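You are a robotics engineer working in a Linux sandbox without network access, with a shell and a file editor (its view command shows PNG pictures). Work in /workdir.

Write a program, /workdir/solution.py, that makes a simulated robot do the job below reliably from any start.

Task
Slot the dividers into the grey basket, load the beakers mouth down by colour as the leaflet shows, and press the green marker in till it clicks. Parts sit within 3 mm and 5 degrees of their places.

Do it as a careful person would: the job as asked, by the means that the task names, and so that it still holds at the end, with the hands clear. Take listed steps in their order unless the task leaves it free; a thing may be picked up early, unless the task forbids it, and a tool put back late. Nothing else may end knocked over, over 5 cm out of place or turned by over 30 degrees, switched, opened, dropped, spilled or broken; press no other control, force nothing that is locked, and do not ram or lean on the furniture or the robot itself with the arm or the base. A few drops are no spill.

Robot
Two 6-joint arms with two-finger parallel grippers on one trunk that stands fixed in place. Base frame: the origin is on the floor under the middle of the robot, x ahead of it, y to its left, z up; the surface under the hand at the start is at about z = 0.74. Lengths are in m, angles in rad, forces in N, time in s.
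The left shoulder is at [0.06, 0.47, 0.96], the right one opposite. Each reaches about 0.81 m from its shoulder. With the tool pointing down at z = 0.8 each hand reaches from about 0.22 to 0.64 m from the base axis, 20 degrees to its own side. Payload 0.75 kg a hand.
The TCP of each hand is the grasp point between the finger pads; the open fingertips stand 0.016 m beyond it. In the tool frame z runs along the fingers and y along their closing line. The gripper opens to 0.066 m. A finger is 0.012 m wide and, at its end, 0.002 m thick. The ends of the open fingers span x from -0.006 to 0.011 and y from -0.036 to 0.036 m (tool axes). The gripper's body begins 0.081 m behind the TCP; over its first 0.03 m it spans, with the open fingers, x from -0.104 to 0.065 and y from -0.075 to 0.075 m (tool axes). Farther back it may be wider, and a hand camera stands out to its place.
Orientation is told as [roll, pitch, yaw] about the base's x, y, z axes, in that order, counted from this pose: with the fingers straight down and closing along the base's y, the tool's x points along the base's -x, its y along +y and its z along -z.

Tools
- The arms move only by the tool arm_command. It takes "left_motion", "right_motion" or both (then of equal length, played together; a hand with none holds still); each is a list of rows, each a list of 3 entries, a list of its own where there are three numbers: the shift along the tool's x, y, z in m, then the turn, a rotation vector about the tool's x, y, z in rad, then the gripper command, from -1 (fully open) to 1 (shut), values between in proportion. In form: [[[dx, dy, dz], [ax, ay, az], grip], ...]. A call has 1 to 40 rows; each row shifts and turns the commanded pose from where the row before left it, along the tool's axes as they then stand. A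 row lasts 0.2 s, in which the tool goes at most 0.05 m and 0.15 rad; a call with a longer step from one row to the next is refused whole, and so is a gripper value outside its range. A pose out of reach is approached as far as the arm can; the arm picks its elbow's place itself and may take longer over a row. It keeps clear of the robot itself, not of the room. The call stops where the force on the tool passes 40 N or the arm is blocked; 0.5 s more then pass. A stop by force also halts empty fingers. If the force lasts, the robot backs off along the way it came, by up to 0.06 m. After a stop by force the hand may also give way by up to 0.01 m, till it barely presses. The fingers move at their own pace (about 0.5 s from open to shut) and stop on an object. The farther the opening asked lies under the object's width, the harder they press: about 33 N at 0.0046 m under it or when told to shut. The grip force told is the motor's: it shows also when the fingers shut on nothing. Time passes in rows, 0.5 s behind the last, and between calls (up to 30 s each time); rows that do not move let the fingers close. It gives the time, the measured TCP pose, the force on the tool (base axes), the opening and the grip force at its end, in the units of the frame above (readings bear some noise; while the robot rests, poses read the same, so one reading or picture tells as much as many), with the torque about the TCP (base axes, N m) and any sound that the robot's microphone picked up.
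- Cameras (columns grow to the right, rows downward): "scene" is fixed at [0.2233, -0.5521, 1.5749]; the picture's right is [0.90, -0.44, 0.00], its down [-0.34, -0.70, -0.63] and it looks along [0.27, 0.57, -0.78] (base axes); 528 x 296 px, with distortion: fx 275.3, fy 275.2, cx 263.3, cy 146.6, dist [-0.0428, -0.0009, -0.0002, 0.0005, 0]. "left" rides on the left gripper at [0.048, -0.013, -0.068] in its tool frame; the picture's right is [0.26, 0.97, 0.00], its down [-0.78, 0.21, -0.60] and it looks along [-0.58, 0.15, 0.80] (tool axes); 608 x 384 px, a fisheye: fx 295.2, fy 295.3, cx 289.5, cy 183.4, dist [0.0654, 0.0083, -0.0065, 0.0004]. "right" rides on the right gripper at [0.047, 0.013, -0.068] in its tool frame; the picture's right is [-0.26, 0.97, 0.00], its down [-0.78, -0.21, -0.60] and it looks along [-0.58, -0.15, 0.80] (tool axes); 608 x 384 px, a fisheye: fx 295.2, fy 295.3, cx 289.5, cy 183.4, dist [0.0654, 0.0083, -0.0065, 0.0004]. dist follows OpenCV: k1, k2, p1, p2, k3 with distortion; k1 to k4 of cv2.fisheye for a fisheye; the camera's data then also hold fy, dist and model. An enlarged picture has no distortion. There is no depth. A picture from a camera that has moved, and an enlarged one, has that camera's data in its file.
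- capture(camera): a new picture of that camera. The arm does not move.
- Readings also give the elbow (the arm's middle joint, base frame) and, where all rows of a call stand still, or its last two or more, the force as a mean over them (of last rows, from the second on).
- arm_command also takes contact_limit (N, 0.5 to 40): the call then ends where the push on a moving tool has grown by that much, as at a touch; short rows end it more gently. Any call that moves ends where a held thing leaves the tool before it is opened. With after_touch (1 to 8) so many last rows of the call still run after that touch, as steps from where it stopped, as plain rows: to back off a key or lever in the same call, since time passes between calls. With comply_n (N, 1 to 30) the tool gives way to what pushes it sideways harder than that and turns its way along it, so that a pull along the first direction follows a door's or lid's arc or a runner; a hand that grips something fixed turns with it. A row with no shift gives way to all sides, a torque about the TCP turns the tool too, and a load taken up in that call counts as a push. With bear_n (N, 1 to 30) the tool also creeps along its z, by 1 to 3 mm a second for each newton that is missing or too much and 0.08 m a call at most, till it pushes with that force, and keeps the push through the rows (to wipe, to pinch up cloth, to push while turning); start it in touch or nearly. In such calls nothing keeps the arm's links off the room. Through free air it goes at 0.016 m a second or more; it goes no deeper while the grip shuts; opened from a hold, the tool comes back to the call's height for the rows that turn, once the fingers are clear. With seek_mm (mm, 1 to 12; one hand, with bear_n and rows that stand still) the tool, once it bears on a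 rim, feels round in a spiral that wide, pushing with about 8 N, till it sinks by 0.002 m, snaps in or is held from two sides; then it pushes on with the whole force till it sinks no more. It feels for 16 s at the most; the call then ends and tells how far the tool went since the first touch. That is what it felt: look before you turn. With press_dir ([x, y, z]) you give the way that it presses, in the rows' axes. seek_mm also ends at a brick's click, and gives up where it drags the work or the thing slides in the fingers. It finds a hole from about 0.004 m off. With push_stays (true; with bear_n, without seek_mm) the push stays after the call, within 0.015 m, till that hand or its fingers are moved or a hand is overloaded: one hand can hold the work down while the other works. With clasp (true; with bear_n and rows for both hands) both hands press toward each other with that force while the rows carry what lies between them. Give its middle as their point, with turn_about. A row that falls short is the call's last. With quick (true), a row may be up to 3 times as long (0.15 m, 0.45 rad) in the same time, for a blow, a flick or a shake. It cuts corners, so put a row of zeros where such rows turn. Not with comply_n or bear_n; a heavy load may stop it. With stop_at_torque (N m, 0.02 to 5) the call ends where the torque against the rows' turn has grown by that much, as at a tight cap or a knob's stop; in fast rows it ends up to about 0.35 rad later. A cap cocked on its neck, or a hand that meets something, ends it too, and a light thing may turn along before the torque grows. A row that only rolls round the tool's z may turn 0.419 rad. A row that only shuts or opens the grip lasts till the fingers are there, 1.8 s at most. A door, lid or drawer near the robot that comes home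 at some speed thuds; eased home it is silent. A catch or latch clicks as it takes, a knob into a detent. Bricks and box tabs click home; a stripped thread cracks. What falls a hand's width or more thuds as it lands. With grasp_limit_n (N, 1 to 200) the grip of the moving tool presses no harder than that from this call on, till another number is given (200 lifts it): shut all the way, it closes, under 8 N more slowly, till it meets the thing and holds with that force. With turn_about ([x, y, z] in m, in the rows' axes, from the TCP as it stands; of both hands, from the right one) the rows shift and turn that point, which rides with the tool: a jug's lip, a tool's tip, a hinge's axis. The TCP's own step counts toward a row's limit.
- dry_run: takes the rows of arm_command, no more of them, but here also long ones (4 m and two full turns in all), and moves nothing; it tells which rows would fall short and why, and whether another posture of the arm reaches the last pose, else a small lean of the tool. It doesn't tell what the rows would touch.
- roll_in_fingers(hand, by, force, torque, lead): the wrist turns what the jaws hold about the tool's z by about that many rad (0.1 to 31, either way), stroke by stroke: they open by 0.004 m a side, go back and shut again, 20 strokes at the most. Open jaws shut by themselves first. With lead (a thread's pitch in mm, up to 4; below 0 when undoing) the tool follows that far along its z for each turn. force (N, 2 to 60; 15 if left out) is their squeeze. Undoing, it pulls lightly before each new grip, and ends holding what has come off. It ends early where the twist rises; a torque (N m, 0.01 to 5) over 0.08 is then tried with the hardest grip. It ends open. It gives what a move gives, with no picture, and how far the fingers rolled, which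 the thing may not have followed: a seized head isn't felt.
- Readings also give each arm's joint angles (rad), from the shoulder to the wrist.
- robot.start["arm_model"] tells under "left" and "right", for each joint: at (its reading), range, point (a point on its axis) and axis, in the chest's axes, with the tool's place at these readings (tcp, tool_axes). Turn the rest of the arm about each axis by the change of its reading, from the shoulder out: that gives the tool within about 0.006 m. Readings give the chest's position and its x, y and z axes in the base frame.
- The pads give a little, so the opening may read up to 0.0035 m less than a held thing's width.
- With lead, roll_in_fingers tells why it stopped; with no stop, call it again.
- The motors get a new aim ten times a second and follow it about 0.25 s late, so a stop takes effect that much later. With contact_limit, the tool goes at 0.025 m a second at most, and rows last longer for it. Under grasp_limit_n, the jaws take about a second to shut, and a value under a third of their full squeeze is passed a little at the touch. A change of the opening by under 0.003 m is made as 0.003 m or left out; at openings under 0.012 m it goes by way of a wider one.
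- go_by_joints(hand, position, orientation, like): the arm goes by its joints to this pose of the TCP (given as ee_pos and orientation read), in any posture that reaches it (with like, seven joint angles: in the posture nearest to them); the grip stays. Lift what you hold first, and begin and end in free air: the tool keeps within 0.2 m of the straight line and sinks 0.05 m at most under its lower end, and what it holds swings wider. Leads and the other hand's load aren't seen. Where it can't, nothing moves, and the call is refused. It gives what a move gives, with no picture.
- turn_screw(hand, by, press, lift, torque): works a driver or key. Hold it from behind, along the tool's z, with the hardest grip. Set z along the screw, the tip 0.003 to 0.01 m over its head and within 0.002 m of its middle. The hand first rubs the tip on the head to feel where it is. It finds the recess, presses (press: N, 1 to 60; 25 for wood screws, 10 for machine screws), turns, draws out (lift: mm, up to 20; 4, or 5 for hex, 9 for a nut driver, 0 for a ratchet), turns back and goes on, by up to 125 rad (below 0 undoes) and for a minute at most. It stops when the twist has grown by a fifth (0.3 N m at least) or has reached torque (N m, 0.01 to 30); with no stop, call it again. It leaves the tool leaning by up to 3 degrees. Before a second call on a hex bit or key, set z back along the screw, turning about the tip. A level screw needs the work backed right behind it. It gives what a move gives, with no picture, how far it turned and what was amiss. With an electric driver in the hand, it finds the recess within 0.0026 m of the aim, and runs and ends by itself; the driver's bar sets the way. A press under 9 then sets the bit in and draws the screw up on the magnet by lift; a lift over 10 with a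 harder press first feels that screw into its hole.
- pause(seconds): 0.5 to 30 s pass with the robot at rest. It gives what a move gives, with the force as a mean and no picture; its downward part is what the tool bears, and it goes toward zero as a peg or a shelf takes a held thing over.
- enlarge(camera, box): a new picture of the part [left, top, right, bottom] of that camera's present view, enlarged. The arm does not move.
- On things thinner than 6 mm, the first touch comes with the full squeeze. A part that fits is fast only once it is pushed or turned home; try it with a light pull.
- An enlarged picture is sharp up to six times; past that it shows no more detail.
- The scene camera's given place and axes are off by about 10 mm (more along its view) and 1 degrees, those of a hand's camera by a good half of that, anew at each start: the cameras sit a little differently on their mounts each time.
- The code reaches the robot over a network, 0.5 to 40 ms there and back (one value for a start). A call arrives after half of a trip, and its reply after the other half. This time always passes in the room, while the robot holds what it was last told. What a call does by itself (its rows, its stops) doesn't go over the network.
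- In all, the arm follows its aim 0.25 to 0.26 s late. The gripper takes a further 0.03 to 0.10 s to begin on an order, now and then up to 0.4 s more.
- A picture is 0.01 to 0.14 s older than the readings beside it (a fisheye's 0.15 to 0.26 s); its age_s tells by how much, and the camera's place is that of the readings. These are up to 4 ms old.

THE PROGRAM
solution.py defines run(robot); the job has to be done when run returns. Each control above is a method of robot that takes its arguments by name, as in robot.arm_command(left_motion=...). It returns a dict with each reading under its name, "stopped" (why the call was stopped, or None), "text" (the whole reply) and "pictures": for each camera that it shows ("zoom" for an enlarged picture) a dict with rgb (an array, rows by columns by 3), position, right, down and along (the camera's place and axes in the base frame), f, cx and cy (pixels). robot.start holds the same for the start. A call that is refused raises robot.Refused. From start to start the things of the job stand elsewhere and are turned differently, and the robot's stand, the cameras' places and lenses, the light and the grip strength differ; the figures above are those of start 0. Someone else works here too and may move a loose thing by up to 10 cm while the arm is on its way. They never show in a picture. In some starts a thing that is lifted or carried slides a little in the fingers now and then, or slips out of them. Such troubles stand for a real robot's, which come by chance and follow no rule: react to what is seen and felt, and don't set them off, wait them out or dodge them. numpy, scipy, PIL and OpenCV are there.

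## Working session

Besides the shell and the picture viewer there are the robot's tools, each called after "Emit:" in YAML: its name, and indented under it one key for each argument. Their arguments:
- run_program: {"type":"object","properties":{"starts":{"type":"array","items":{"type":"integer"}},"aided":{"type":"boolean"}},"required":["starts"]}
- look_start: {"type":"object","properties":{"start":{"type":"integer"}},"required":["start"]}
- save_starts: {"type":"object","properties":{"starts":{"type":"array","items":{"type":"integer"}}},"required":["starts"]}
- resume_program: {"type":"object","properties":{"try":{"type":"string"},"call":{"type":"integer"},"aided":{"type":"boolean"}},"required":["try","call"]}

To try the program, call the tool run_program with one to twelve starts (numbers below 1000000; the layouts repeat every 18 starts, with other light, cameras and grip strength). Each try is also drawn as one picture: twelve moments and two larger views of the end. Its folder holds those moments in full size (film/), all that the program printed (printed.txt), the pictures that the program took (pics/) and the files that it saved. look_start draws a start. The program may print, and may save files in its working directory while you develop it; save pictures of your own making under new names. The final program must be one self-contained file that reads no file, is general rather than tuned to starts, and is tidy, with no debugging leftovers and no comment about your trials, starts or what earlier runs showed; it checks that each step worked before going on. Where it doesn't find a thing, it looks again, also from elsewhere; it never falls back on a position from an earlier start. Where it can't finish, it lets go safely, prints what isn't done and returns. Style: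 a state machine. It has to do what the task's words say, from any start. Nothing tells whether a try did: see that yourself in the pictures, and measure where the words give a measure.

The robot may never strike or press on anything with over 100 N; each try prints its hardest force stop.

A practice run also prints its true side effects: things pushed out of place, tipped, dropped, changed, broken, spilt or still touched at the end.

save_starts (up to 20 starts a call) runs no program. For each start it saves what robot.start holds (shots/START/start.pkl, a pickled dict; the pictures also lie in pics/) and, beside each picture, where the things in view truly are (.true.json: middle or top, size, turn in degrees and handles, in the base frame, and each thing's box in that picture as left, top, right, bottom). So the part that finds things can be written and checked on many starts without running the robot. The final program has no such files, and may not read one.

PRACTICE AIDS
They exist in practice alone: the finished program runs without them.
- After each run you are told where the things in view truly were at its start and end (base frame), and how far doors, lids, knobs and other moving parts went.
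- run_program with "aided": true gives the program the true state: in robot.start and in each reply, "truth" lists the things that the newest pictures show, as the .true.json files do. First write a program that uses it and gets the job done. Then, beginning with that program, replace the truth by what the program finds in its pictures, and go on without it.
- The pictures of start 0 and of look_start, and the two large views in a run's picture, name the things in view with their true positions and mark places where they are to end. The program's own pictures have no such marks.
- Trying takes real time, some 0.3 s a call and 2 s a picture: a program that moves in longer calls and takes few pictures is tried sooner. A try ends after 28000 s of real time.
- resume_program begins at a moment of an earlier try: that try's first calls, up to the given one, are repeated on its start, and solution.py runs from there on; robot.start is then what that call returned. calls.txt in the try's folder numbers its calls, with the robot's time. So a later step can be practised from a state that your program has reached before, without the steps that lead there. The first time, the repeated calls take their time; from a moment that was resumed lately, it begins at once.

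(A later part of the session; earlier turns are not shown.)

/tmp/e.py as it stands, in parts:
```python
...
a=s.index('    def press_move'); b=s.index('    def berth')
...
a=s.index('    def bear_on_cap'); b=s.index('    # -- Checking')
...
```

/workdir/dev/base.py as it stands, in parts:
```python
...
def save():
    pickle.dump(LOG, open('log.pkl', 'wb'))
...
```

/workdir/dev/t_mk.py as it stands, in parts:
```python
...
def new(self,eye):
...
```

```bash
cd /workdir; cat src/p6*
```

```text
# ----------------------------------------------------------------------------------------------
# Looking at the table
# ----------------------------------------------------------------------------------------------

SAFE_HEIGHT = 0.96
BEAKER_COLOURS = ('blue', 'yellow', 'red')

# Ways to look at a point: the camera's distance, the hand's yaw against the point's bearing, and its tilt.
VANTAGES = np.array(list(itertools.product(np.arange(0.16, 0.5, 0.02), np.arange(-12, 13) * 0.15, np.arange(-3, 11) * 0.1)))
CALIBRATION_VANTAGES = ((0.36, 0, 0), (0.30, 0.7, 0.2), (0.27, 1.5, 0), (0.32, 0, 0.45), (0.28, -1.4, 0.1), (0.26, -0.7, 0),
                        (0.32, 0.3, 0.2), (0.32, -1.0, 0.3), (0.34, 1.1, 0.3))
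SCAN_SPOTS = np.array([(x, y, TABLE + 0.04) for y in (-0.29, -0.08, 0.14, 0.34, 0.54) for x in (0.37, 0.57)])


class Scene:
    """The two arms, and what their cameras have found on the table."""

    def __init__(self, robot):
        self.sounds = []
        self.arms = self.left, self.right = [Arm(robot, side, self.sounds) for side in ('left', 'right')]
        self.basket, self.basket_home, self.stand, self.things = Basket(np.eye(4)), None, None, []
        self.front, self.trodden = None, []

    @property
    def parts(self):
        return [self.basket] + self.things + [self.stand] * (self.stand is not None)

    def named(self, name):
        return [part for part in self.things if part.name == name]

    def other(self, arm):
        return self.right if arm is self.left else self.left

    def nearer_arm(self, point):
        return self.left if point[1] > 0 else self.right

    def is_held(self, part):
        return any(arm.load is part for arm in self.arms)

    def over_basket(self, point):
        x, y, _ = apply(inverse(self.basket.T), point)
        least = BOSS[0, 1] if abs(x) < BOSS[1, 0] else -BASKET_HALF[1]
        return abs(x) < BASKET_HALF[0] and least < y < BASKET_HALF[1]

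    def in_basket(self, part):
        return part in self.things and not self.is_held(part) and self.over_basket(part.place)

    def on_stand(self, part):
        return (self.stand is not None and isinstance(part, Divider) and not self.is_held(part)
                and self.stand.clearance(part.place) < 0.005)

    def occupant(self, T, other_than=None):
        """The beaker or marker that leaves no room for a beaker at the pose T, if there is one."""
        return next((part for part in self.things if isinstance(part, Round) and part is not other_than
                     and np.linalg.norm((part.place - T[:3, 3])[:2]) < 0.03 + part.radius(0)), None)

    def inset(self, points):
        """How far points lie behind the table's front edge."""
        return apply(inverse(self.front), points)[..., 0]

    def basket_strayed(self):
        """Whether the robot has left the basket too far from where it stood, by its body's middle or that of the whole."""
        middles = np.array([[0, 0, 0], [0, (BOSS[0, 1] + BASKET_HALF[1]) / 2, 0]])
        say('basket away', (inverse(self.basket_home) @ self.basket.T)[:2, 3] * 1e3, np.degrees(yaw_of(inverse(self.basket_home) @ self.basket.T)))
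        return np.linalg.norm(apply(self.basket.T, middles) - apply(self.basket_home, middles), axis=1).max() > 0.047

    def shift_base(self, base, T):
        """Gives the basket or the stand a new pose; what it bears goes along."""
        for part in list(filter(self.in_basket if base is self.basket else self.on_stand, self.things)):
            part.T = T @ inverse(base.T) @ part.T
        base.T = T

    # -- Moving about ---------------------------------------------------------------------------

    def rise(self, arm):
        if arm.tool[2, 3] < SAFE_HEIGHT - 0.012:
            arm.hoist(arm.tool, SAFE_HEIGHT - arm.tool[2, 3], 0.016)

    def apart(self, arm, poses):
        """The room that an arm would leave to the other one at each of some poses."""
        other = self.other(arm)
        balls = arm.chain.bulk(poses)[..., None, :] - other.chain.bulk(other.tool)
        return np.linalg.norm(balls, axis=-1).min((-1, -2)) - 0.09

    def travel(self, arm, T, height=0.0):
        """Goes to some height above the pose T, by way of the safe height unless it is nearly there."""
        goal = arm.above(T, height)
        miss = arm.miss(goal)
        if np.hypot(*miss[:2]) < 0.025 and np.linalg.norm(miss[3:]) < 0.3:
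            return arm.line(goal)
        self.rise(arm)
        arm.swing(arm.above(T, max(height, SAFE_HEIGHT - T[2, 3])))
        if goal[2, 3] < SAFE_HEIGHT - 0.003:
            arm.hoist(T, height, 0.016)

    def park(self, arm):
        """Takes an arm out of the way; the other one goes first if it bars the way."""
        if np.linalg.norm(arm.miss(arm.rest)[:3]) > 0.04:
            if self.apart(arm, arm.arc(arm.rest)).min() < 0.03:
                self.travel(self.other(arm), self.other(arm).rest)
            self.travel(arm, arm.rest)

    def vantages(self, arm, target):
        """The tool's poses for all ways to look at a point, and which of them are in reach and clear of everything."""
        distance, yaw, tilt = VANTAGES.T
        x, y, _ = target - arm.chain.shoulder
        R = rot(np.outer(yaw + np.arctan2(y, x), UP)) @ rot(np.outer(tilt, [0, -1, 0])) @ TOOL_DOWN
        sight = unit(arm.mount[:3, 2] - 0.3 * arm.mount[:3, 1])
        poses = np.tile(np.eye(4), (len(R), 1, 1))
        poses[:, :3, :3], poses[:, :3, 3] = R, target - distance[:, None] * (R @ sight) - R @ arm.mount[:3, 3]
        free = (poses[:, 2, 3] > 0.90) & (poses[:, 0, 3] < 0.6) & (self.apart(arm, poses) > 0.07)
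        return poses, free & (arm.chain.slack(poses) > 0.008)

    def take_vantage(self, arm, poses, costs):
        """Goes to the best of some poses to which the way is free, and opens the fingers if they are empty."""
        if not arm.load and arm.grip > -1:
            self.rise(arm)
            arm.grip = -1.0
        for k in np.argsort(costs)[:np.isfinite(costs).sum()]:
            if self.apart(arm, arm.arc(poses[k])).min() > 0.05:
                return self.travel(arm, poses[k])
        raise Trouble(f'the {arm.side} arm has no place to look from')

    def aim(self, arm, target, distance, yaw=0.0, tilt=0.0):
        """Points the camera at a target, as nearly in the given way as can be."""
        poses, possible = self.vantages(arm, target)
        costs = (((VANTAGES - [distance, yaw, tilt]) / [0.05, 0.4, 0.2]) ** 2).sum(1)
        self.take_vantage(arm, poses, np.where(possible, costs, np.inf))

    def aim_across(self, arm, plate, slant):
        """Points the camera at the face of an upright plate, from some angle above the level."""
        poses, possible = self.vantages(arm, plate[:3, 3])
        eyes = unit(apply(inverse(plate), (poses @ arm.mount)[:, :3, 3]))
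        distance, yaw, _ = VANTAGES.T
        costs = ((eyes[:, 0] / 0.3) ** 2 + ((np.arcsin(eyes[:, 2]) - slant) / 0.15) ** 2 + ((distance - 0.28) / 0.1) ** 2
                 + 0.3 * yaw ** 2)
        self.take_vantage(arm, poses, np.where(possible, costs, np.inf))

    def look(self, arm, points=None):
        """A picture from a hand's camera with both hands masked."""
        view, other = arm.look(points), self.other(arm)
        into = inverse(view.pose) @ other.tool
        block_fingers(view, inverse(into), other.gap)
        view.block(view.outline(apply(into, np.vstack([HAND_BODY, HAND_BODY[::3] - 0.12 * UP]))))
        return view

    # -- Calibration ----------------------------------------------------------------------------

    def find_mount(self, arm):
        """Fits the camera's mount to the open fingers, against several backgrounds if need be."""
        fits = []
        arm.set_gap(OPEN_GAP)
        for yaw, height in ((0, 0.07), (0.9, 0.03), (-0.9, 0.03), (1.8, 0.09), (-1.8, 0.09)):
            self.travel(arm, tool_pose(arm.chain.shoulder + [0.34, 0, height], yaw, 0.2))
            view = arm.look()
            view.blocked[:] = 0
            fits.append(fit_mount(view, arm.told_mount, arm.gap))
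            if sum(fit.match > 0.88 for fit in fits) >= 2:
                break
        best, second = sorted(fits, key=lambda fit: -fit.match)[:2]
        say('mount', arm.side, np.array([f.match for f in fits]))
        if best.match < 0.6:
            raise Trouble(f'the {arm.side} camera does not show its fingers')
        arm.mount = arm.finger_mount = inverse(between(best.T, second.T, 0.5 * (second.match > 0.8)))

    def search_basket(self, arm):
        """Looks for the basket round its last pose; gives the view that shows it and the fit."""
        for x, y, yaw in ((0, 0, 0), (0, 0.1, 0.5), (0, -0.1, -0.5), (0.08, 0, -0.9), (-0.1, 0, 0.9)):
            self.aim(arm, self.basket.place + [x, y, 0], 0.38, yaw)
            view = self.look(arm)
            fit = self.hunt_basket(view)
            if Basket.good(fit):
                return view, fit
        raise Trouble('the basket is not to be seen')

    def hunt_basket(self, view):
        """Fits the basket, with what it holds, wherever a view shows it; it is taken to be less than half turned round."""
        before, fits = self.basket.T, []
        for T in [before] + Basket.candidates(view):
            self.shift_base(self.basket, T if (inverse(before) @ T)[0, 0] > 0 else T @ HALF_TURN)
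            T, load = inverse(view.pose) @ self.basket.T, list(filter(self.in_basket, self.things))
            fits += [self.basket.fit(view, T, load, 0.024, 0.05), self.basket.fit_by_grid(view, T)]
        fit = best_fit(fit for fit in fits if fit.count >= Basket.least_count)
        if 0.45 < fit.match < 0.75:
            self.shift_base(self.basket, view.pose @ fit.T)
            closer = self.look(view.arm, self.basket.corners(0.01))
            fit = best_fit([fit, self.basket.fit(closer, fit.T, list(filter(self.in_basket, self.things)), 0.008)])
        self.shift_base(self.basket, before)
        say('hunt basket', '%.2f %d' % (fit.match, fit.count), ['%.2f %d' % (fit.match, fit.count) for fit in fits])
        return fit

    def calibrate_arm(self, arm, calibration, count):
        """Views the basket from several postures; gives the evidence that its boss is where it is thought to be."""
        evidence, missed = [], 0
        for vantage in CALIBRATION_VANTAGES:
            self.basket.T = calibration.basket
            self.aim(arm, self.basket.place, *vantage)
            view = self.look(arm)
            fit = self.basket.fit(view, inverse(view.pose) @ self.basket.T, [], *calibration.doubt(view))
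            if fit.match < 0.78:
                fit = best_fit([fit, self.hunt_basket(view)])
            say('calibrate', arm.side, '%.2f %d surprise %.1f' % (fit.match, fit.count, calibration.surprise(view, fit)))
            if Basket.good(fit) and calibration.surprise(view, fit) < 8:
                calibration.add(view, fit)
                evidence.append(self.basket.boss_evidence(view, fit.T, []))
            else:
                missed += 1
            if len(evidence) == count:
                self.park(arm)
                return sum(evidence)
            if missed == 3:
                break
        raise Trouble(f'the {arm.side} arm could not be calibrated on the basket')

    def calibrate(self):
        """Calibrates both arms on the basket, which must stay where it is meanwhile."""
        self.basket = Basket(flat_pose(0.46, 0.08, 0))
        for arm in self.arms:
            self.park(arm)
        for arm in self.arms:
            if arm.finger_mount is arm.told_mount:
                self.find_mount(arm)
        view, fit = self.search_basket(self.left)
        calibration = Calibration(self.arms, view.pose @ fit.T)
        calibration.add(view, fit)
        rounds = (self.left, 6), (self.right, 6), (self.left, 1)
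        evidence = sum(self.calibrate_arm(arm, calibration, count) for arm, count in rounds)
        if abs(evidence) < 1:
            raise Trouble('the basket\'s boss is not to be seen')
        self.basket_home = calibration.basket if evidence > 0 else calibration.basket @ HALF_TURN
        self.basket = Basket(self.basket_home)
        self.basket.body += self.basket.boss

    def find_front(self):
        """Finds the table's front edge; failing that, the table is trusted no nearer than the basket stands."""
        lines = np.array([flat_pose(x, 0, yaw) for x in np.arange(0.1, 0.4, 0.004) for yaw in np.arange(-20, 21) * 0.01])
        lengths = np.zeros(len(lines))
        for looks, (yaw, arm) in enumerate(itertools.product((0.6, 0.0, -0.6), self.arms), 1):
            side = np.sign(arm.chain.shoulder[1])
            self.park(self.other(arm))
            self.aim(arm, np.array([0.29, 0.06 + 0.14 * side, TABLE]), 0.36, side * yaw)
            lengths += brink_lengths(self.look(arm), lines)
            say('front', lines[lengths.argmax(), 0, 3], yaw_of(lines[lengths.argmax()]), lengths.max())
            if looks > 1 and lengths.max() > 0.4:
                self.front = lines[lengths.argmax()]
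                return
        self.front = flat_pose(self.basket.corners()[:, 0].min(), 0, 0)

    # -- Keeping track --------------------------------------------------------------------------

    def sight_basket(self, view, trust=1.0):
        """Fits the basket near its pose, and then takes the basket's word for the view's pose.

        The basket's pose takes up the share trust of a small difference; a large one needs a full view.
        """
        start = inverse(view.pose) @ self.basket.T
        fit = self.basket.fit(view, start, self.parts, 0.003, 0.004)
        say('  basket', view.arm.side, '%.2f %d' % (fit.match, fit.count), pose_vector(inverse(start) @ fit.T) * 1e3)
        if fit.count and fit.match < 0.72:
            closer = self.look(view.arm, self.basket.corners())
            near, far = (self.basket.fit(closer, start, self.parts, doubt, 0.004) for doubt in (0.003, 0.02))
            fit = far if far.match > near.match + 0.12 else near
            say('  basket', view.arm.side, '%.2f %d' % (fit.match, fit.count), pose_vector(inverse(start) @ fit.T) * 1e3, 'closer')
        T = levelled(view.pose @ fit.T)
        moved = np.linalg.norm(apply(T, self.basket.rim) - apply(self.basket.T, self.basket.rim), axis=1).max() > 0.005
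        if fit.count * (fit.match - 0.5) < 12 or (moved and not Basket.good(fit)):
            return False
        self.shift_base(self.basket, T if moved else between(self.basket.T, T, trust))
        view.pose, view.height_doubt = self.basket.T @ inverse(fit.T), 0.0007
        return True

    def find_basket(self, arm):
        """Finds the basket again with a free hand, wherever it has got to."""
        self.park(self.other(arm))
        self.aim(arm, self.basket.place, 0.32)
        view = self.look(arm)
        if not self.sight_basket(view):
            view, fit = self.search_basket(arm)
            T = levelled(view.pose @ fit.T)
            self.basket_home = T @ inverse(self.basket.T) @ self.basket_home
            self.shift_base(self.basket, T)
            self.sight_basket(view)
        return view

    def stand_has_moved(self, view):
        """Whether a view misses the stand's outline where it should show enough of it."""
        fit = self.stand.locate(view, self.parts, 0.004)[1]
        say('  stand %.2f %d' % (fit.match, fit.count), pose_vector(inverse(self.stand.T) @ view.pose @ fit.T) * 1e3)
        return fit.match < 0.45 and len(self.stand.visible(view, fit.T, self.parts)) >= 12

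    def sight(self, view, part, reach=0.006, lenience=0.0):
        """Fits a part that rests near its pose, and tells whether it is there."""
        before = part.T
        if part.toppled:
            fit = part.refine(view, inverse(view.pose) @ before, self.parts, [0.002] * 3 + [0.02, 0.02, 0.005], reach)
            part.T = view.pose @ fit.T
        else:
            T, fit = part.locate(view, self.parts, reach, *part.play, view.height_doubt)
            part.T = flat_pose(*apply(T, part.pinch)[:2], yaw_of(T), before[2, 3])
        there = part.good(fit, lenience) and part.coloured(view, self.parts)[1] > 0.6
        say('  sight', part.name, '%.2f %d' % (fit.match, fit.count), np.array(part.coloured(view, self.parts)), pose_vector(inverse(before) @ part.T) * 1e3, there)
        note('part', part.name, before, part.T, view.pose)
        if not there:
            part.T = before
        return there

    def sight_load(self, view, arm, free):
        """Fits the part in a hand, and corrects the hold by those of its shifts and turns that the view is trusted with."""
        part = arm.load
        T, fit = part.locate_held(view, self.parts, 0.0006)
        seen = arm.camera @ fit.T if view.arm is arm else T
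        change = pose_vector(about(-part.pinch, inverse(part.T) @ seen))
        say('  held', view.arm.side, '%.2f %d' % (fit.match, fit.count), change * 1e3)
        note('part', part.name, part.T, T, view.pose)
        if part.good(fit):
            arm.bear(part, part.T @ about(part.pinch, small_pose(change * free)))
        return part.good(fit)

    def review(self, view):
        """Forgets the beakers and the marker where a view shows that they are gone, and takes in those that are new."""
        for part in list(self.things):
            if isinstance(part, Round) and not self.is_held(part) and not part.fixed and view.overlooks(part.place):
                seen, share = part.coloured(view, self.parts)
                if seen > 0.6 and share < 0.6 and not self.sight(view, part, 0.012):
                    say('gone', part.name, part.place * 1e3)
                    self.things.remove(part)
        found = [Beaker(colour, T) for colour in BEAKER_COLOURS for T in Beaker(colour, np.eye(4)).candidates(view, TABLE, 4)]
        if not self.named('green marker'):
            marker = Marker(self.basket.T @ shift(SOCKET + MARKER_STROKE * UP))
            if marker.coloured(view, self.parts)[1] > 0.6 and self.sight_in_socket(view, marker) is not None:
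                self.things.append(marker)
            else:
                found += map(Marker, marker.candidates(view, TABLE + BLOCK_HEIGHT, 2))
        for part in sorted(found, key=lambda part: np.linalg.norm(part.place - view.pose[:3, 3])):
            known = self.named(part.name)
            if not view.overlooks(part.place) or any(other.clearance(part.place + part.middle) < 0.01 for other in known):
                continue
            if self.over_basket(part.place):
                part.T = shift(FLOOR * UP) @ part.T
            if self.sight(view, part, 0.012):
                self.take_in(part)

    def take_in(self, part):
        """Notes a part that has been found; what was thought to be in its place is not."""
        say('found', part.name, part.place * 1e3)
        self.trodden.append(part.place)
        self.things = [other for other in self.things if self.is_held(other) or self.in_basket(other)
                       or other.clearance(apply(part.T, part.middle)) > 0.008] + [part]

    def examine(self, beaker, arm):
        """Measures a beaker from above, from several places if need be, and forgets it if it is not there."""
        for arm, yaw in ((arm, 0), (self.other(arm), 0), (arm, 0.8)):
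            self.park(self.other(arm))
            self.aim(arm, apply(beaker.T, beaker.middle), 0.26, yaw, -0.2)
            view = self.look(arm)
            if self.in_basket(beaker) and not self.sight_basket(view, 0.5):
                view = self.find_basket(arm)
                continue
            self.review(view)
            if beaker not in self.things or self.sight(view, beaker):
                return view
        self.things.remove(beaker)
        return view

    def sight_in_socket(self, view, marker):
        """How the marker is shifted and turned from its seat, about its middle, or None if a view does not show it there."""
        seat = inverse(view.pose) @ self.basket.T @ shift(SOCKET)
        fits = [marker.refine(view, seat @ shift(height * UP), self.parts, [0.0006, 0.0006, 0.004, 0.04, 0.04, 0.02], 0.003)
                for height in (0, MARKER_STROKE)]
        fit = best_fit(fits)
        T = about(-marker.middle, inverse(seat) @ fit.T)
        say('  socket %.2f %d' % (fit.match, fit.count), T[:3, 3] * 1e3, np.degrees(T[:2, 2]))
        note('part', marker.name, view.pose @ fit.T, view.pose @ fit.T, view.pose)
        return T if marker.good(fit) and np.hypot(*T[:2, 3]) < 0.004 else None

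    def forget_stand(self):
        self.things, self.stand = [part for part in self.things if not self.on_stand(part)], None

    def read_stand(self, arm, near):
        """Looks at the stand from above, and at which divider is in which of its clips."""
        self.park(self.other(arm))
        for yaw in (0, 0.8, -0.8):
            self.aim(arm, near, 0.36, yaw, -0.2)
            view = self.look(arm)
            stand, match = Stand.find(view)
            say('read stand %.2f' % match, stand and [part.colour for part in stand.stock(view)])
            if match > 0.84:
                self.forget_stand()
                self.stand, stock = stand, stand.stock(view)
                self.things += [part for part in stock if part.colour == 'black'
                                or part.good(part.locate(view, stock, 0.002, *part.play)[1])]
            if not stand or not self.lacks_dividers():
                return
            near = stand.place

    def lacks_dividers(self):
        return any('divider' in name for name in self.lacking())

    def lacking(self):
        """The names of the parts of which too few are known."""
        names = [seat.name for seat in SEATS]
        return [name for name in dict.fromkeys(names) if len(self.named(name)) < names.count(name)]

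    def study_stray(self, view, colour):
        """If a view shows a stray patch of a colour, looks at it from three sides and takes in the beaker that fits it."""
        beaker, sights = Beaker(colour, np.eye(4)), []
        patch = beaker.stray_patch(view, self.parts)
        if patch is None:
            return
        near = view.ground(patch.mean(0), TABLE + RIM / 2)
        arm = self.nearer_arm(near)
        self.park(self.other(arm))
        for yaw in (1.1, 0, -1.1):
            self.aim(arm, near, 0.28, yaw)
            view = self.look(arm)
            patch = beaker.stray_patch(view, self.parts)
            if patch is not None and np.linalg.norm(view.ground(patch.mean(0), near[2]) - near) < 0.08:
                sights.append((view, patch))
        if len(sights) < 2:
            return
        beaker.T, match = beaker.locate_fallen(sights, self.parts)
        say('stray', colour, '%.2f lean %.2f' % (match, lean_of(beaker.T)), apply(beaker.T, beaker.middle) * 1e3)
        note('part', beaker.name, beaker.T, beaker.T, sights[-1][0].pose)
        if not beaker.toppled:
            beaker.T = levelled(beaker.T, TABLE + FLOOR * self.over_basket(beaker.place))
        if match > 0.6 and (beaker.toppled or self.sight(sights[1][0], beaker)):
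            self.take_in(beaker)

    def scan(self, near, yaw):
        """Looks over the table, beginning near a point, until all parts are found. Later scans also heed fallen beakers."""
        spots, stand_read, again = list(SCAN_SPOTS), False, bool(self.trodden)
        if again:
            spots.append(near)
        while spots and self.lacking():
            near = spots.pop(np.argmin([np.linalg.norm(spot - near) for spot in spots]))
            arm = self.nearer_arm(near)
            self.park(self.other(arm))
            self.aim(arm, near, 0.36, yaw)
            view = self.look(arm)
            for colour in BEAKER_COLOURS:
                if again and colour + ' beaker' in self.lacking():
                    self.study_stray(view, colour)
            self.review(view)
            if self.lacks_dividers() and not stand_read:
                stand, match = Stand.find(view)
                say('stand %.2f' % match)
                if match > 0.6:
                    self.read_stand(self.left, stand.place)
                    stand_read = self.stand is not None
```

```bash
cd /workdir; cat src/p4*; ls runs/038_start201 runs/038_start201/film; ls runs/038_start201/pics | tail -12
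```

```text
# ----------------------------------------------------------------------------------------------
# Arms
# ----------------------------------------------------------------------------------------------

LINK = 0.303
WRIST_TO_TCP = 0.2
WRIST_REACH = 0.602
JOINT_STIFFNESS = np.array([43.0, 265.0, 227.0, 10.4, 37.0, 10.4])

# Middles of balls, 0.045 m in radius, that cover the hand.
HAND_BALLS = np.array([(0, 0, -0.015), (0, 0.04, -0.09), (0, -0.04, -0.09), (0.035, 0, -0.08), (-0.07, 0, -0.11), (0, 0, -0.15)])


class Trouble(Exception):
    """A step did not go as it should."""


class Chain:
    """The kinematics of one arm, from the robot's own model."""

    USED = [0, 1, 3, 4, 5, 6]

    def __init__(self, model, chest):
        self.at, self.limits = np.array(model['at'])[self.USED], np.array(model['range'])[self.USED]
        self.points = np.array(model['point'])[self.USED] + chest
        self.axes = unit(np.array(model['axis'])[self.USED])
        self.home = pose(Rotation.from_matrix(np.transpose(model['tool_axes'])).as_matrix(), chest + model['tcp'])
        self.shoulder = self.points[1]

    def _walk(self, q):
        T, frames = np.eye(4), []
        for R, point in zip(rot(self.axes * (q - self.at)[:, None]), self.points):
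            frames.append(T)
            T = T @ pose(R, point - R @ point)
        return T @ self.home, np.array(frames)

    def tool(self, q):
        return self._walk(q)[0]

    def within_limits(self, q):
        """The joint angles q, kept off their ends and with the elbow short of straight."""
        return np.clip(q, np.maximum(self.limits[:, 0] + 0.004, [-9, -9, 0.26, -9, -9, -9]), self.limits[:, 1] - 0.004)

    def jacobian(self, q):
        T, frames = self._walk(q)
        axes = np.einsum('kij,kj->ki', frames[:, :3, :3], self.axes)
        points = np.einsum('kij,kj->ki', frames[:, :3, :3], self.points) + frames[:, :3, 3]
        return T, np.hstack([np.cross(axes, T[:3, 3] - points), axes]).T

    def solve(self, goal, q):
        """The joint angles near q that come closest to a pose, and how far they miss it."""
        for _ in range(25):
            T, J = self.jacobian(q)
            error = np.r_[goal[:3, 3] - T[:3, 3], rotvec(goal @ inverse(T))]
            if np.abs(error).max() < 2e-6:
                break
            step = np.linalg.solve(J.T @ J + 1e-6 * np.eye(6), J.T @ error)
            q = q + step / max(1, np.abs(step).max() / 0.25)
            q[2] = max(q[2], 0.24)
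        return q, np.abs(error).max()

    def to_polar(self, T):
        """Bearing, radius and height of the wrist; then the tool's swing and spin against that bearing."""
        x, y, z = apply(T, [0, 0, -WRIST_TO_TCP]) - self.shoulder
        bearing = np.arctan2(y, x)
        local = rot(-bearing * UP) @ T[:3, :3] @ TOOL_DOWN
        axis = np.cross(UP, local[:, 2])
        swing = unit(axis) * np.arctan2(np.linalg.norm(axis), local[2, 2])
        return np.array([bearing, np.hypot(x, y), z, swing[0], swing[1], yaw_of(rot(-swing) @ local)])

    def from_polar(self, polar):
        bearing, radius, height, swing_x, swing_y, spin = polar
        R = rot(bearing * UP) @ rot([swing_x, swing_y, 0]) @ rot(spin * UP) @ TOOL_DOWN
        return pose(R, self.shoulder + radius * heading(bearing) + height * UP + WRIST_TO_TCP * R[:, 2])

    def _wrist(self, T):
        """Bearing, elevation and distance of the wrist from the shoulder, and how much farther it could go."""
        x, y, z = np.moveaxis(T[..., :3, 3] - WRIST_TO_TCP * T[..., :3, 2] - self.shoulder, -1, 0)
        elevation, distance = np.arctan2(z, np.hypot(x, y)), np.sqrt(x * x + y * y + z * z)
        reach = np.minimum(WRIST_REACH, 2 * LINK * np.cos(np.maximum(0.21 - elevation, 0)))
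        return np.arctan2(y, x), elevation, distance, reach - distance

    def spare(self, T):
        return self._wrist(T)[3]

    def _forearm(self, T):
        bearing, elevation, distance, _ = self._wrist(T)
        slope = (elevation - np.arccos(np.minimum(distance / (2 * LINK), 1)))[..., None]
        return heading(bearing) * np.cos(slope) + UP * np.sin(slope)

    def bulk(self, T):
        """Middles of balls that cover the hand and the forearm, at any array of poses."""
        forearm = apply_each(T, [-WRIST_TO_TCP * UP]) - np.linspace(0, LINK, 6)[:, None] * self._forearm(T)[..., None, :]
        return np.concatenate([apply_each(T, HAND_BALLS), forearm], -2)

    def posture(self, T):
        """The forearm's roll, the wrist's bend and the hand's spin at any array of poses."""
        forearm, axis = self._forearm(T), T[..., :3, 2]
        hinge = unit(np.cross(forearm, axis))
        roll = np.arccos(np.clip((hinge * heading(self._wrist(T)[0] + np.pi / 2)).sum(-1), -1, 1))
        spin = np.arctan2((hinge * T[..., :3, 0]).sum(-1), (hinge * T[..., :3, 1]).sum(-1))
        return roll, np.arccos(np.clip((forearm * axis).sum(-1), -1, 1)), spin

    def slack(self, T):
        """How much farther than these poses the wrist could go; below zero they are out of reach."""
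        bearing, elevation, distance, spare = self._wrist(T)
        roll, bend, spin = self.posture(T)
        easy = (roll < 1.3) & (bend > 0.4) & (bend < 2.05) & (np.abs(spin) < 2.85 - 0.35 * roll)
        off_trunk = np.linalg.norm(apply_each(T, [-WRIST_TO_TCP * UP])[..., 0, :2], axis=-1) > 0.21
        return np.where(easy & off_trunk & (np.abs(bearing) < 1.75) & (distance * np.cos(elevation) > 0.2), spare, -1.0)

    def lean_in(self, T, pivot, spare=0.002):
        """The pose T, leant towards the shoulder about a pivot just as far as the reach and the wrist's bend demand."""
        axis = unit(np.cross(pivot - self.shoulder, UP))
        for angle in np.arange(0, 0.6, 0.004):
            leant = about(pivot, pose(rot(angle * axis))) @ T
            if self.spare(leant) >= spare and self.posture(leant)[1] < 2.13:
                break
        return leant


class Friction:
    """Learns how far each joint stays behind its command: a sag, and a band against its way of moving."""

    BAND = np.radians([0.10, 0.85, 0.36, 0.15, 0.2, 0.2])
    SCATTER = np.radians([0.08, 0.12, 0.15, 0.13, 0.15, 0.14])

    def __init__(self):
        self.state = np.column_stack([np.zeros(6), self.BAND])
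        self.spread = np.array([np.diag([band, 0.25 * band]) ** 2 for band in self.BAND])

    def lag(self, way):
        return self.state[:, 0] + way * self.state[:, 1]

    def loosen(self, travel):
        self.spread[:, 0, 0] += (self.BAND * (0.04 + np.minimum(1.2 * travel, 0.7))) ** 2

    def learn(self, lag, way, sliding):
        surprise = lag - self.lag(way)
        for joint in np.flatnonzero((way != 0) & (sliding | (way * surprise > -self.SCATTER))):
            h, spread = np.array([1, way[joint]]), self.spread[joint]
            gain = spread @ h / (h @ spread @ h + self.SCATTER[joint] ** 2)
            change = surprise[joint] if sliding[joint] else surprise[joint] + way[joint] * self.SCATTER[joint]
            self.state[joint] += gain * change
            self.spread[joint] = spread - np.outer(gain, h @ spread)


class Arm:
    """Moves a hand to true poses, allowing for the joints' offsets and friction."""

    def __init__(self, robot, side, sounds):
        start = robot.start
        self.robot, self.side, self.sounds = robot, side, sounds
        self.chain = Chain(start['arm_model'][side], np.array(start['chest position']))
        self.rest = tool_pose(self.chain.shoulder + [0.3, 0, 0.04], 0, 0)
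        self.offsets, self.grip = np.zeros(6), -1.0
        self.load, self.hold, self.mishaps = None, None, []
        self._take(start)
        self.lens = View(start['pictures'][side])
        self.mount = self.finger_mount = self.told_mount = inverse(self.tool) @ self.lens.pose
        self.command = self.q.copy()
        self.friction = Friction()

    tool = property(lambda self: self.chain.tool(self.q + self.offsets))
    camera = property(lambda self: self.tool @ self.mount)
    gap = property(lambda self: self.reply[self.side + '_finger_gap'])
    holds = property(lambda self: self.load is not None and self.gap > max(0.0012, self.load.width - 0.008))

    def _take(self, reply):
        self.reply = reply
        R = Rotation.from_euler('xyz', reply[self.side + '_orientation']).as_matrix() @ TOOL_DOWN
        rough = np.array(reply[self.side + '_joint angles'])[Chain.USED]
        self.q = self.chain.solve(pose(R, reply[self.side + '_ee_pos']), rough)[0]
        if reply.get('heard'):
            self.sounds += reply['heard'].split(', ')
        if self.load:
            self.load.T = self.tool @ self.hold

    def _check_load(self):
        if self.load and not self.holds:
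            raise Trouble(f'the {self.load.name} has left the {self.side} hand')

    def _send(self, rows, **options):
        self._take(self.robot.arm_command(**{self.side + '_motion': rows}, **options))
        note('lag', self.side, self.q, self.command, self.reply[self.side + '_ft_force'], self.reply[self.side + '_wrist_torque'])
        stopped = bool(self.reply['stopped']) or 'short by' in self.reply['text']
        if stopped:
            self.command = self.q + self.friction.lag(0)
            self.friction.loosen(1)
        self._check_load()
        return not stopped

    def _joint_path(self, path):
        q, angles = self.q + self.offsets, []
        for T in path:
            q, miss = self.chain.solve(T, q)
            angles.append(self.chain.within_limits(q - self.offsets))
            if miss > 0.003 or np.abs(angles[-1] + self.offsets - q).max() > 0.03:
                raise Trouble(f'a pose is out of the {self.side} arm\'s reach')
        return angles

    def follow(self, path, free=True, rest=1, **options):
        """Leads the tool through true poses, one a row, and tells whether it got through them all.

        Free moves, which touch nothing, also teach the arm how far its joints lag.
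        """
        angles = self._joint_path(path)
        rows, last = [], self.chain.tool(self.command)
        way, farthest, turning = np.zeros(6), self.q, self.q
        for q in angles:
            moving = (np.abs(q - farthest) > 7e-4) | ((q - farthest) * way > 0)
            turning = np.where(moving & (np.sign(q - farthest) != way), farthest, turning)
            way, farthest = np.where(moving, np.sign(q - farthest), way), np.where(moving, q, farthest)
            self.command = self.chain.within_limits(q + self.friction.lag(way))
            T = self.chain.tool(self.command)
            rows += self._rows(inverse(last) @ T)
            last = T
        rows += self._rows(np.eye(4)) * rest
        self.friction.loosen(np.abs(angles[-1] - self.q)[:3].max())
        for first in range(0, len(rows), 40):
            if not self._send(rows[first:first + 40], **options):
                return False
        if free:
            self.friction.learn(self.command - self.q, way, (self.q - turning) * way > 0.0015)
        return True

    def _rows(self, step):
        way, turn = step[:3, 3], rotvec(step)
        count = int(max(np.linalg.norm(way) / 0.049, np.linalg.norm(turn) / 0.148)) + 1
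        return [[(rot(-turn * i / count) @ way / count).tolist(), (turn / count).tolist(), float(self.grip)]
                for i in range(count)]

    def _go(self, path, **options):
        if not self.follow(path, **options):
            raise Trouble(f'the {self.side} arm was stopped on its way')

    def line(self, goal, step=0.012, **options):
        """Goes straight to a pose."""
        start = self.tool
        way, angles = goal[:3, 3] - start[:3, 3], rotvec(goal @ inverse(start))
        count = int(max(np.linalg.norm(way) / step, np.linalg.norm(angles) / (5 * step))) + 1
        self._go([between(start, goal, k / count) for k in range(1, count + 1)], **options)

    def hoist(self, T, height, step=0.012, **options):
        """Goes straight up or down to some height above the pose T, leaning only where the reach demands it."""
        now = self.tool[2, 3] - T[2, 3]
        self._go([self.above(T, h) for h in np.linspace(now, height, int(abs(height - now) / step) + 2)[1:]], **options)

    def shrug(self):
        """Lifts the hand by the shoulder joint alone, which works from any posture."""
        self.follow([self.chain.tool(self.q + self.offsets - [0, angle, 0, 0, 0, 0]) for angle in np.arange(1, 9) * 0.03])

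    def arc(self, goal, step=0.04):
        """A path to a pose that leads round the shoulder without dipping, and starts and ends gently."""
        start = self.tool
        a, b = self.chain.to_polar(start), self.chain.to_polar(goal)
        change, length = b - a, np.linalg.norm(goal[:3, 3] - start[:3, 3])
        angle = max(np.linalg.norm(change[3:5]), abs(change[5] + change[0]), abs(change[5]))
        count, path = int(max(length / step, angle / (3.2 * step))) + 2, []
        for s in 0.5 - 0.5 * np.cos(np.arange(1, count) / count * np.pi):
            polar = a + s * change
            polar[2] += max(0, start[2, 3] + s * (goal[2, 3] - start[2, 3]) - self.chain.from_polar(polar)[2, 3])
            polar[1] = min(polar[1], np.sqrt(WRIST_REACH ** 2 - polar[2] ** 2))
            path.append(self.chain.from_polar(polar))
        return np.array(path + [goal])

    def swing(self, goal):
        self._go(self.arc(goal))

    def above(self, T, height):
        """The pose T, raised by some height and leant in if it would be out of reach there."""
        raised = shift(0, 0, height) @ T
        return self.chain.lean_in(raised, raised[:3, 3] - 0.05 * UP)

    def miss(self, goal, point=PINCH):
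        """How far the tool is from a pose: the shift of a point in its frame and the turn, in the base's axes."""
        return np.r_[apply(goal, point) - apply(self.tool, point), rotvec(goal @ inverse(self.tool))]

    def _jacobian(self, point):
        tool, J = self.chain.jacobian(self.q + self.offsets)
        J[:3] += np.cross(J[3:].T, tool[:3, :3] @ point).T
        return J

    def settle(self, goal, points=(PINCH,), level=0.0008, height=0.002, tries=7):
        """Corrects the tool's pose in free air, sparing the joints, until some points in its frame are at their goals."""
        weight = np.array([0.0002, 0.0002, 0.0008, 0.008, 0.008, 0.005] * len(points)) ** -2
        for attempt in range(tries + 1):
            errors = np.array([self.miss(goal, point) for point in points])
            worst = max(np.hypot(*errors.T[:2]).max() / level, np.abs(errors[:, 2]).max() / height,
                        np.linalg.norm(errors[0, 3:]) / 0.02)
            there = worst < 1 + max(0, attempt - 3) / 5
            if there or attempt == tries:
                say('  settle', attempt, errors[:, :3].ravel() * 1e3)
                return there
            J = np.vstack([self._jacobian(point) for point in points])
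            change = np.linalg.solve(J.T @ (J * weight[:, None]) + np.eye(6) / 0.015 ** 2, J.T @ (weight * errors.ravel()))
            self.follow([self.chain.tool(self.chain.within_limits(self.q + change) + self.offsets)])

    def lower(self, goal, point=PINCH, step=0.007, most=0.008, steer=0.0):
        """Sinks straight to a pose in short steps, pressing lightly at most; each step takes back a share steer of the drift."""
        extra, aside = 0.0, np.zeros(2)
        for _ in range(40):
            miss = self.miss(goal, point)
            wanted, aside = max(-miss[2] - step, 0), np.clip(aside + steer * miss[:2], -0.003, 0.003)
            if miss[2] > -0.001 or extra > most or not self.follow([shift(*aside, wanted - extra) @ goal], free=False):
                break
            extra = max(extra + np.clip(0.6 * (-self.miss(goal, point)[2] - wanted), -0.002, 0.003), -0.002)

    def push(self, goal, force, point=PINCH, rows=4):
        """Bears straight down with a force at the pose goal, by leading each joint as far as it will yield."""
        strain = self._jacobian(point)[2] * -force / JOINT_STIFFNESS
        lag = self.friction.lag(np.tanh(strain / Friction.BAND))
        target = self.chain.within_limits(self._joint_path([goal])[0] + strain + lag)
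        poses = [self.chain.tool(self.command + s * (target - self.command)) for s in np.linspace(0, 1, rows + 1)]
        self.command = target
        return self._send(sum((self._rows(inverse(a) @ b) for a, b in zip(poses, poses[1:])), []) + self._rows(np.eye(4)))

    def relax(self):
        """Takes the strain out of the joints, so that the hand stays where it is when it lets go."""
        self.push(self.tool, 0.0, rows=2)

    def wait(self, seconds=0.5):
        self._take(self.robot.pause(seconds=seconds))

    def set_gap(self, gap, squeeze=200):
        self.grip, self.load = float(np.clip(1 - 2 * gap / OPEN_GAP, -1, 1)), None
        self._send(self._rows(np.eye(4)), grasp_limit_n=squeeze)

    def bear(self, part, T):
        """Notes that the fingers hold a part, which is at the pose T now."""
        self.load, self.hold, part.T = part, inverse(self.tool) @ T, T

    def frame(self, points):
        """The box of this hand's picture that holds some points, or None if enlarging would not pay."""
        uv, size = self.lens.project(apply(inverse(self.camera), points)), self.lens.size
        low, high = np.clip(uv.min(0) - 12, 0, size), np.clip(uv.max(0) + 12, 0, size)
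        half = np.minimum(np.maximum((high - low) / 2, max(52, 0.3 * np.max(high - low))), size / 2)
        middle = np.clip((low + high) / 2, half, size - half)
        return np.int32(np.r_[middle - half, middle + half]).tolist() if half.max() < 190 else None

    def look(self, points=None):
        """A picture from this hand's camera with the fingers masked, enlarged round some points if any are given."""
        self.wait()
        self._check_load()
        box = None if points is None else self.frame(points)
        if box is None:
            view = View(self.robot.capture(camera=self.side)['pictures'][self.side])
        else:
            view = View(self.robot.enlarge(camera=self.side, box=box)['pictures']['zoom'])
        view.arm, view.q, view.pose = self, self.q, self.camera
        block_fingers(view, self.mount, self.gap)
        return view


class Calibration:
    """Finds the joints' offsets and the cameras' mounts from the hands' views of the basket.

    The unknowns are twelve for each arm and the basket's (x, y, yaw).
    """

    ARM_SIGMA = np.r_[np.radians([1.2, 0.5, 0.6, 2.5, 1.2, 1.5]), [0.0004] * 3, [0.006] * 3]
    FIT_SIGMA = np.r_[[0.0002] * 3, [0.0012] * 3]

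    def __init__(self, arms, basket):
        self.arms, self.sightings = list(arms), []
        self.x = np.r_[np.zeros(24), basket[0, 3], basket[1, 3], yaw_of(basket)]
        self._solve()

    basket = property(lambda self: flat_pose(*self.x[24:]))

    def _columns(self, arm):
        return np.r_[12 * self.arms.index(arm) + np.arange(12), 24, 25, 26]

    def _error(self, arm, q, T):
        """How a sighting differs from the basket's expected pose, and the slope of that."""
        x, basket = self.x[self._columns(arm)], self.basket
        tool, J = arm.chain.jacobian(q + x[:6])
        error = pose_vector(inverse(tool @ small_pose(x[6:12]) @ arm.finger_mount @ T) @ basket)
        twists = np.hstack([J, np.kron(np.eye(2), tool[:3, :3])])
        twists[:3] += np.cross(twists[3:].T, basket[:3, 3] - tool[:3, 3]).T
        return error, np.kron(np.eye(2), basket[:3, :3].T) @ np.hstack([-twists, np.eye(6)[:, [0, 1, 5]]])

    def _expected_spread(self, view):
        J, columns = self._error(view.arm, view.q, inverse(view.pose) @ self.basket)[1], self._columns(view.arm)
        return J @ self.covariance[np.ix_(columns, columns)] @ J.T

    def _fit_spread(self, fit):
        return 9 * np.linalg.inv(fit.information + np.eye(6)) + np.diag(self.FIT_SIGMA ** 2)

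    def doubt(self, view):
        """How far the basket may lie from where a view should show it: shift and turn."""
        sigma = np.sqrt(np.diag(self._expected_spread(view)))
        return np.clip(2.5 * sigma[:3].max(), 0.003, 0.03), max(2 * sigma[3:].max(), 0.01)

    def surprise(self, view, fit):
        """How many standard deviations a fit lies from the basket's expected pose."""
        error = self._error(view.arm, view.q, fit.T)[0]
        return np.sqrt(error @ np.linalg.solve(self._fit_spread(fit) + self._expected_spread(view), error))

    def add(self, view, fit):
        self.sightings.append((view.arm, view.q, fit.T, np.linalg.inv(self._fit_spread(fit))))
        self._solve()

    def _solve(self):
        prior = np.r_[self.ARM_SIGMA, self.ARM_SIGMA, 0.05, 0.05, 0.3] ** -2
        for _ in range(3):
            H, pull = np.diag(prior), np.r_[-prior[:24] * self.x[:24], 0, 0, 0]
            for arm, q, T, weight in self.sightings:
                (error, J), columns = self._error(arm, q, T), self._columns(arm)
                weight = weight / (1 + error @ weight @ error / 60)
                H[np.ix_(columns, columns)] += J.T @ weight @ J
                pull[columns] -= J.T @ weight @ error
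            self.covariance = np.linalg.inv(H)
            self.x = self.x + self.covariance @ pull
        for arm, x in zip(self.arms, self.x[:24].reshape(2, 12)):
            arm.offsets, arm.mount = x[:6], small_pose(x[6:]) @ arm.finger_mount


runs/038_start201:
calls.txt
film
film.png
pics
printed.txt
solution.py

runs/038_start201/film:
00_0s.png
01_37s.png
02_86s.png
03_133s.png
04_221s.png
05_309s.png
06_474s.png
07_656s.png
08_812s.png
09_952s.png
10_1171s.png
11_1338s.png
971_zoom.json
971_zoom.png
984_left.json
984_left.png
988_right.json
988_right.png
991_right.json
991_right.png
994_right.json
994_right.png
997_right.json
997_right.png
```

```bash
cd /workdir; ls runs/038_start201/pics | sort -n | grep png | tail -32 | tr '\n' ' '; python3 - <<'E'
from PIL import Image
import glob,os
fs=sorted(glob.glob('runs/038_start201/pics/*.png'),key=lambda f:int(os.path.basename(f).split('_')[0]))[-12:]
W=Image.new('RGB',(608*3,384*4))
for i,f in enumerate(fs):
    im=Image.open(f).convert('RGB'); im.thumbnail((608,384)); W.paste(im,(608*(i%3),384*(i//3)))
W.save('/tmp/a.png'); print(fs)
E
```

```text
783_right.png 798_right.png 803_right.png 805_zoom.png 816_right.png 821_right.png 834_right.png 840_left.png 842_zoom.png 858_left.png 864_left.png 882_left.png 887_left.png 889_zoom.png 903_left.png 909_left.png 927_left.png 932_left.png 934_zoom.png 944_left.png 949_left.png 963_left.png 969_right.png 971_zoom.png 984_left.png 988_right.png 991_right.png 994_right.png 997_right.png 1004_left.png 1006_zoom.png 1023_left.png ['runs/038_start201/pics/949_left.png', 'runs/038_start201/pics/963_left.png', 'runs/038_start201/pics/969_right.png', 'runs/038_start201/pics/971_zoom.png', 'runs/038_start201/pics/984_left.png', 'runs/038_start201/pics/988_right.png', 'runs/038_start201/pics/991_right.png',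 'runs/038_start201/pics/994_right.png', 'runs/038_start201/pics/997_right.png', 'runs/038_start201/pics/1004_left.png', 'runs/038_start201/pics/1006_zoom.png', 'runs/038_start201/pics/1023_left.png']
```

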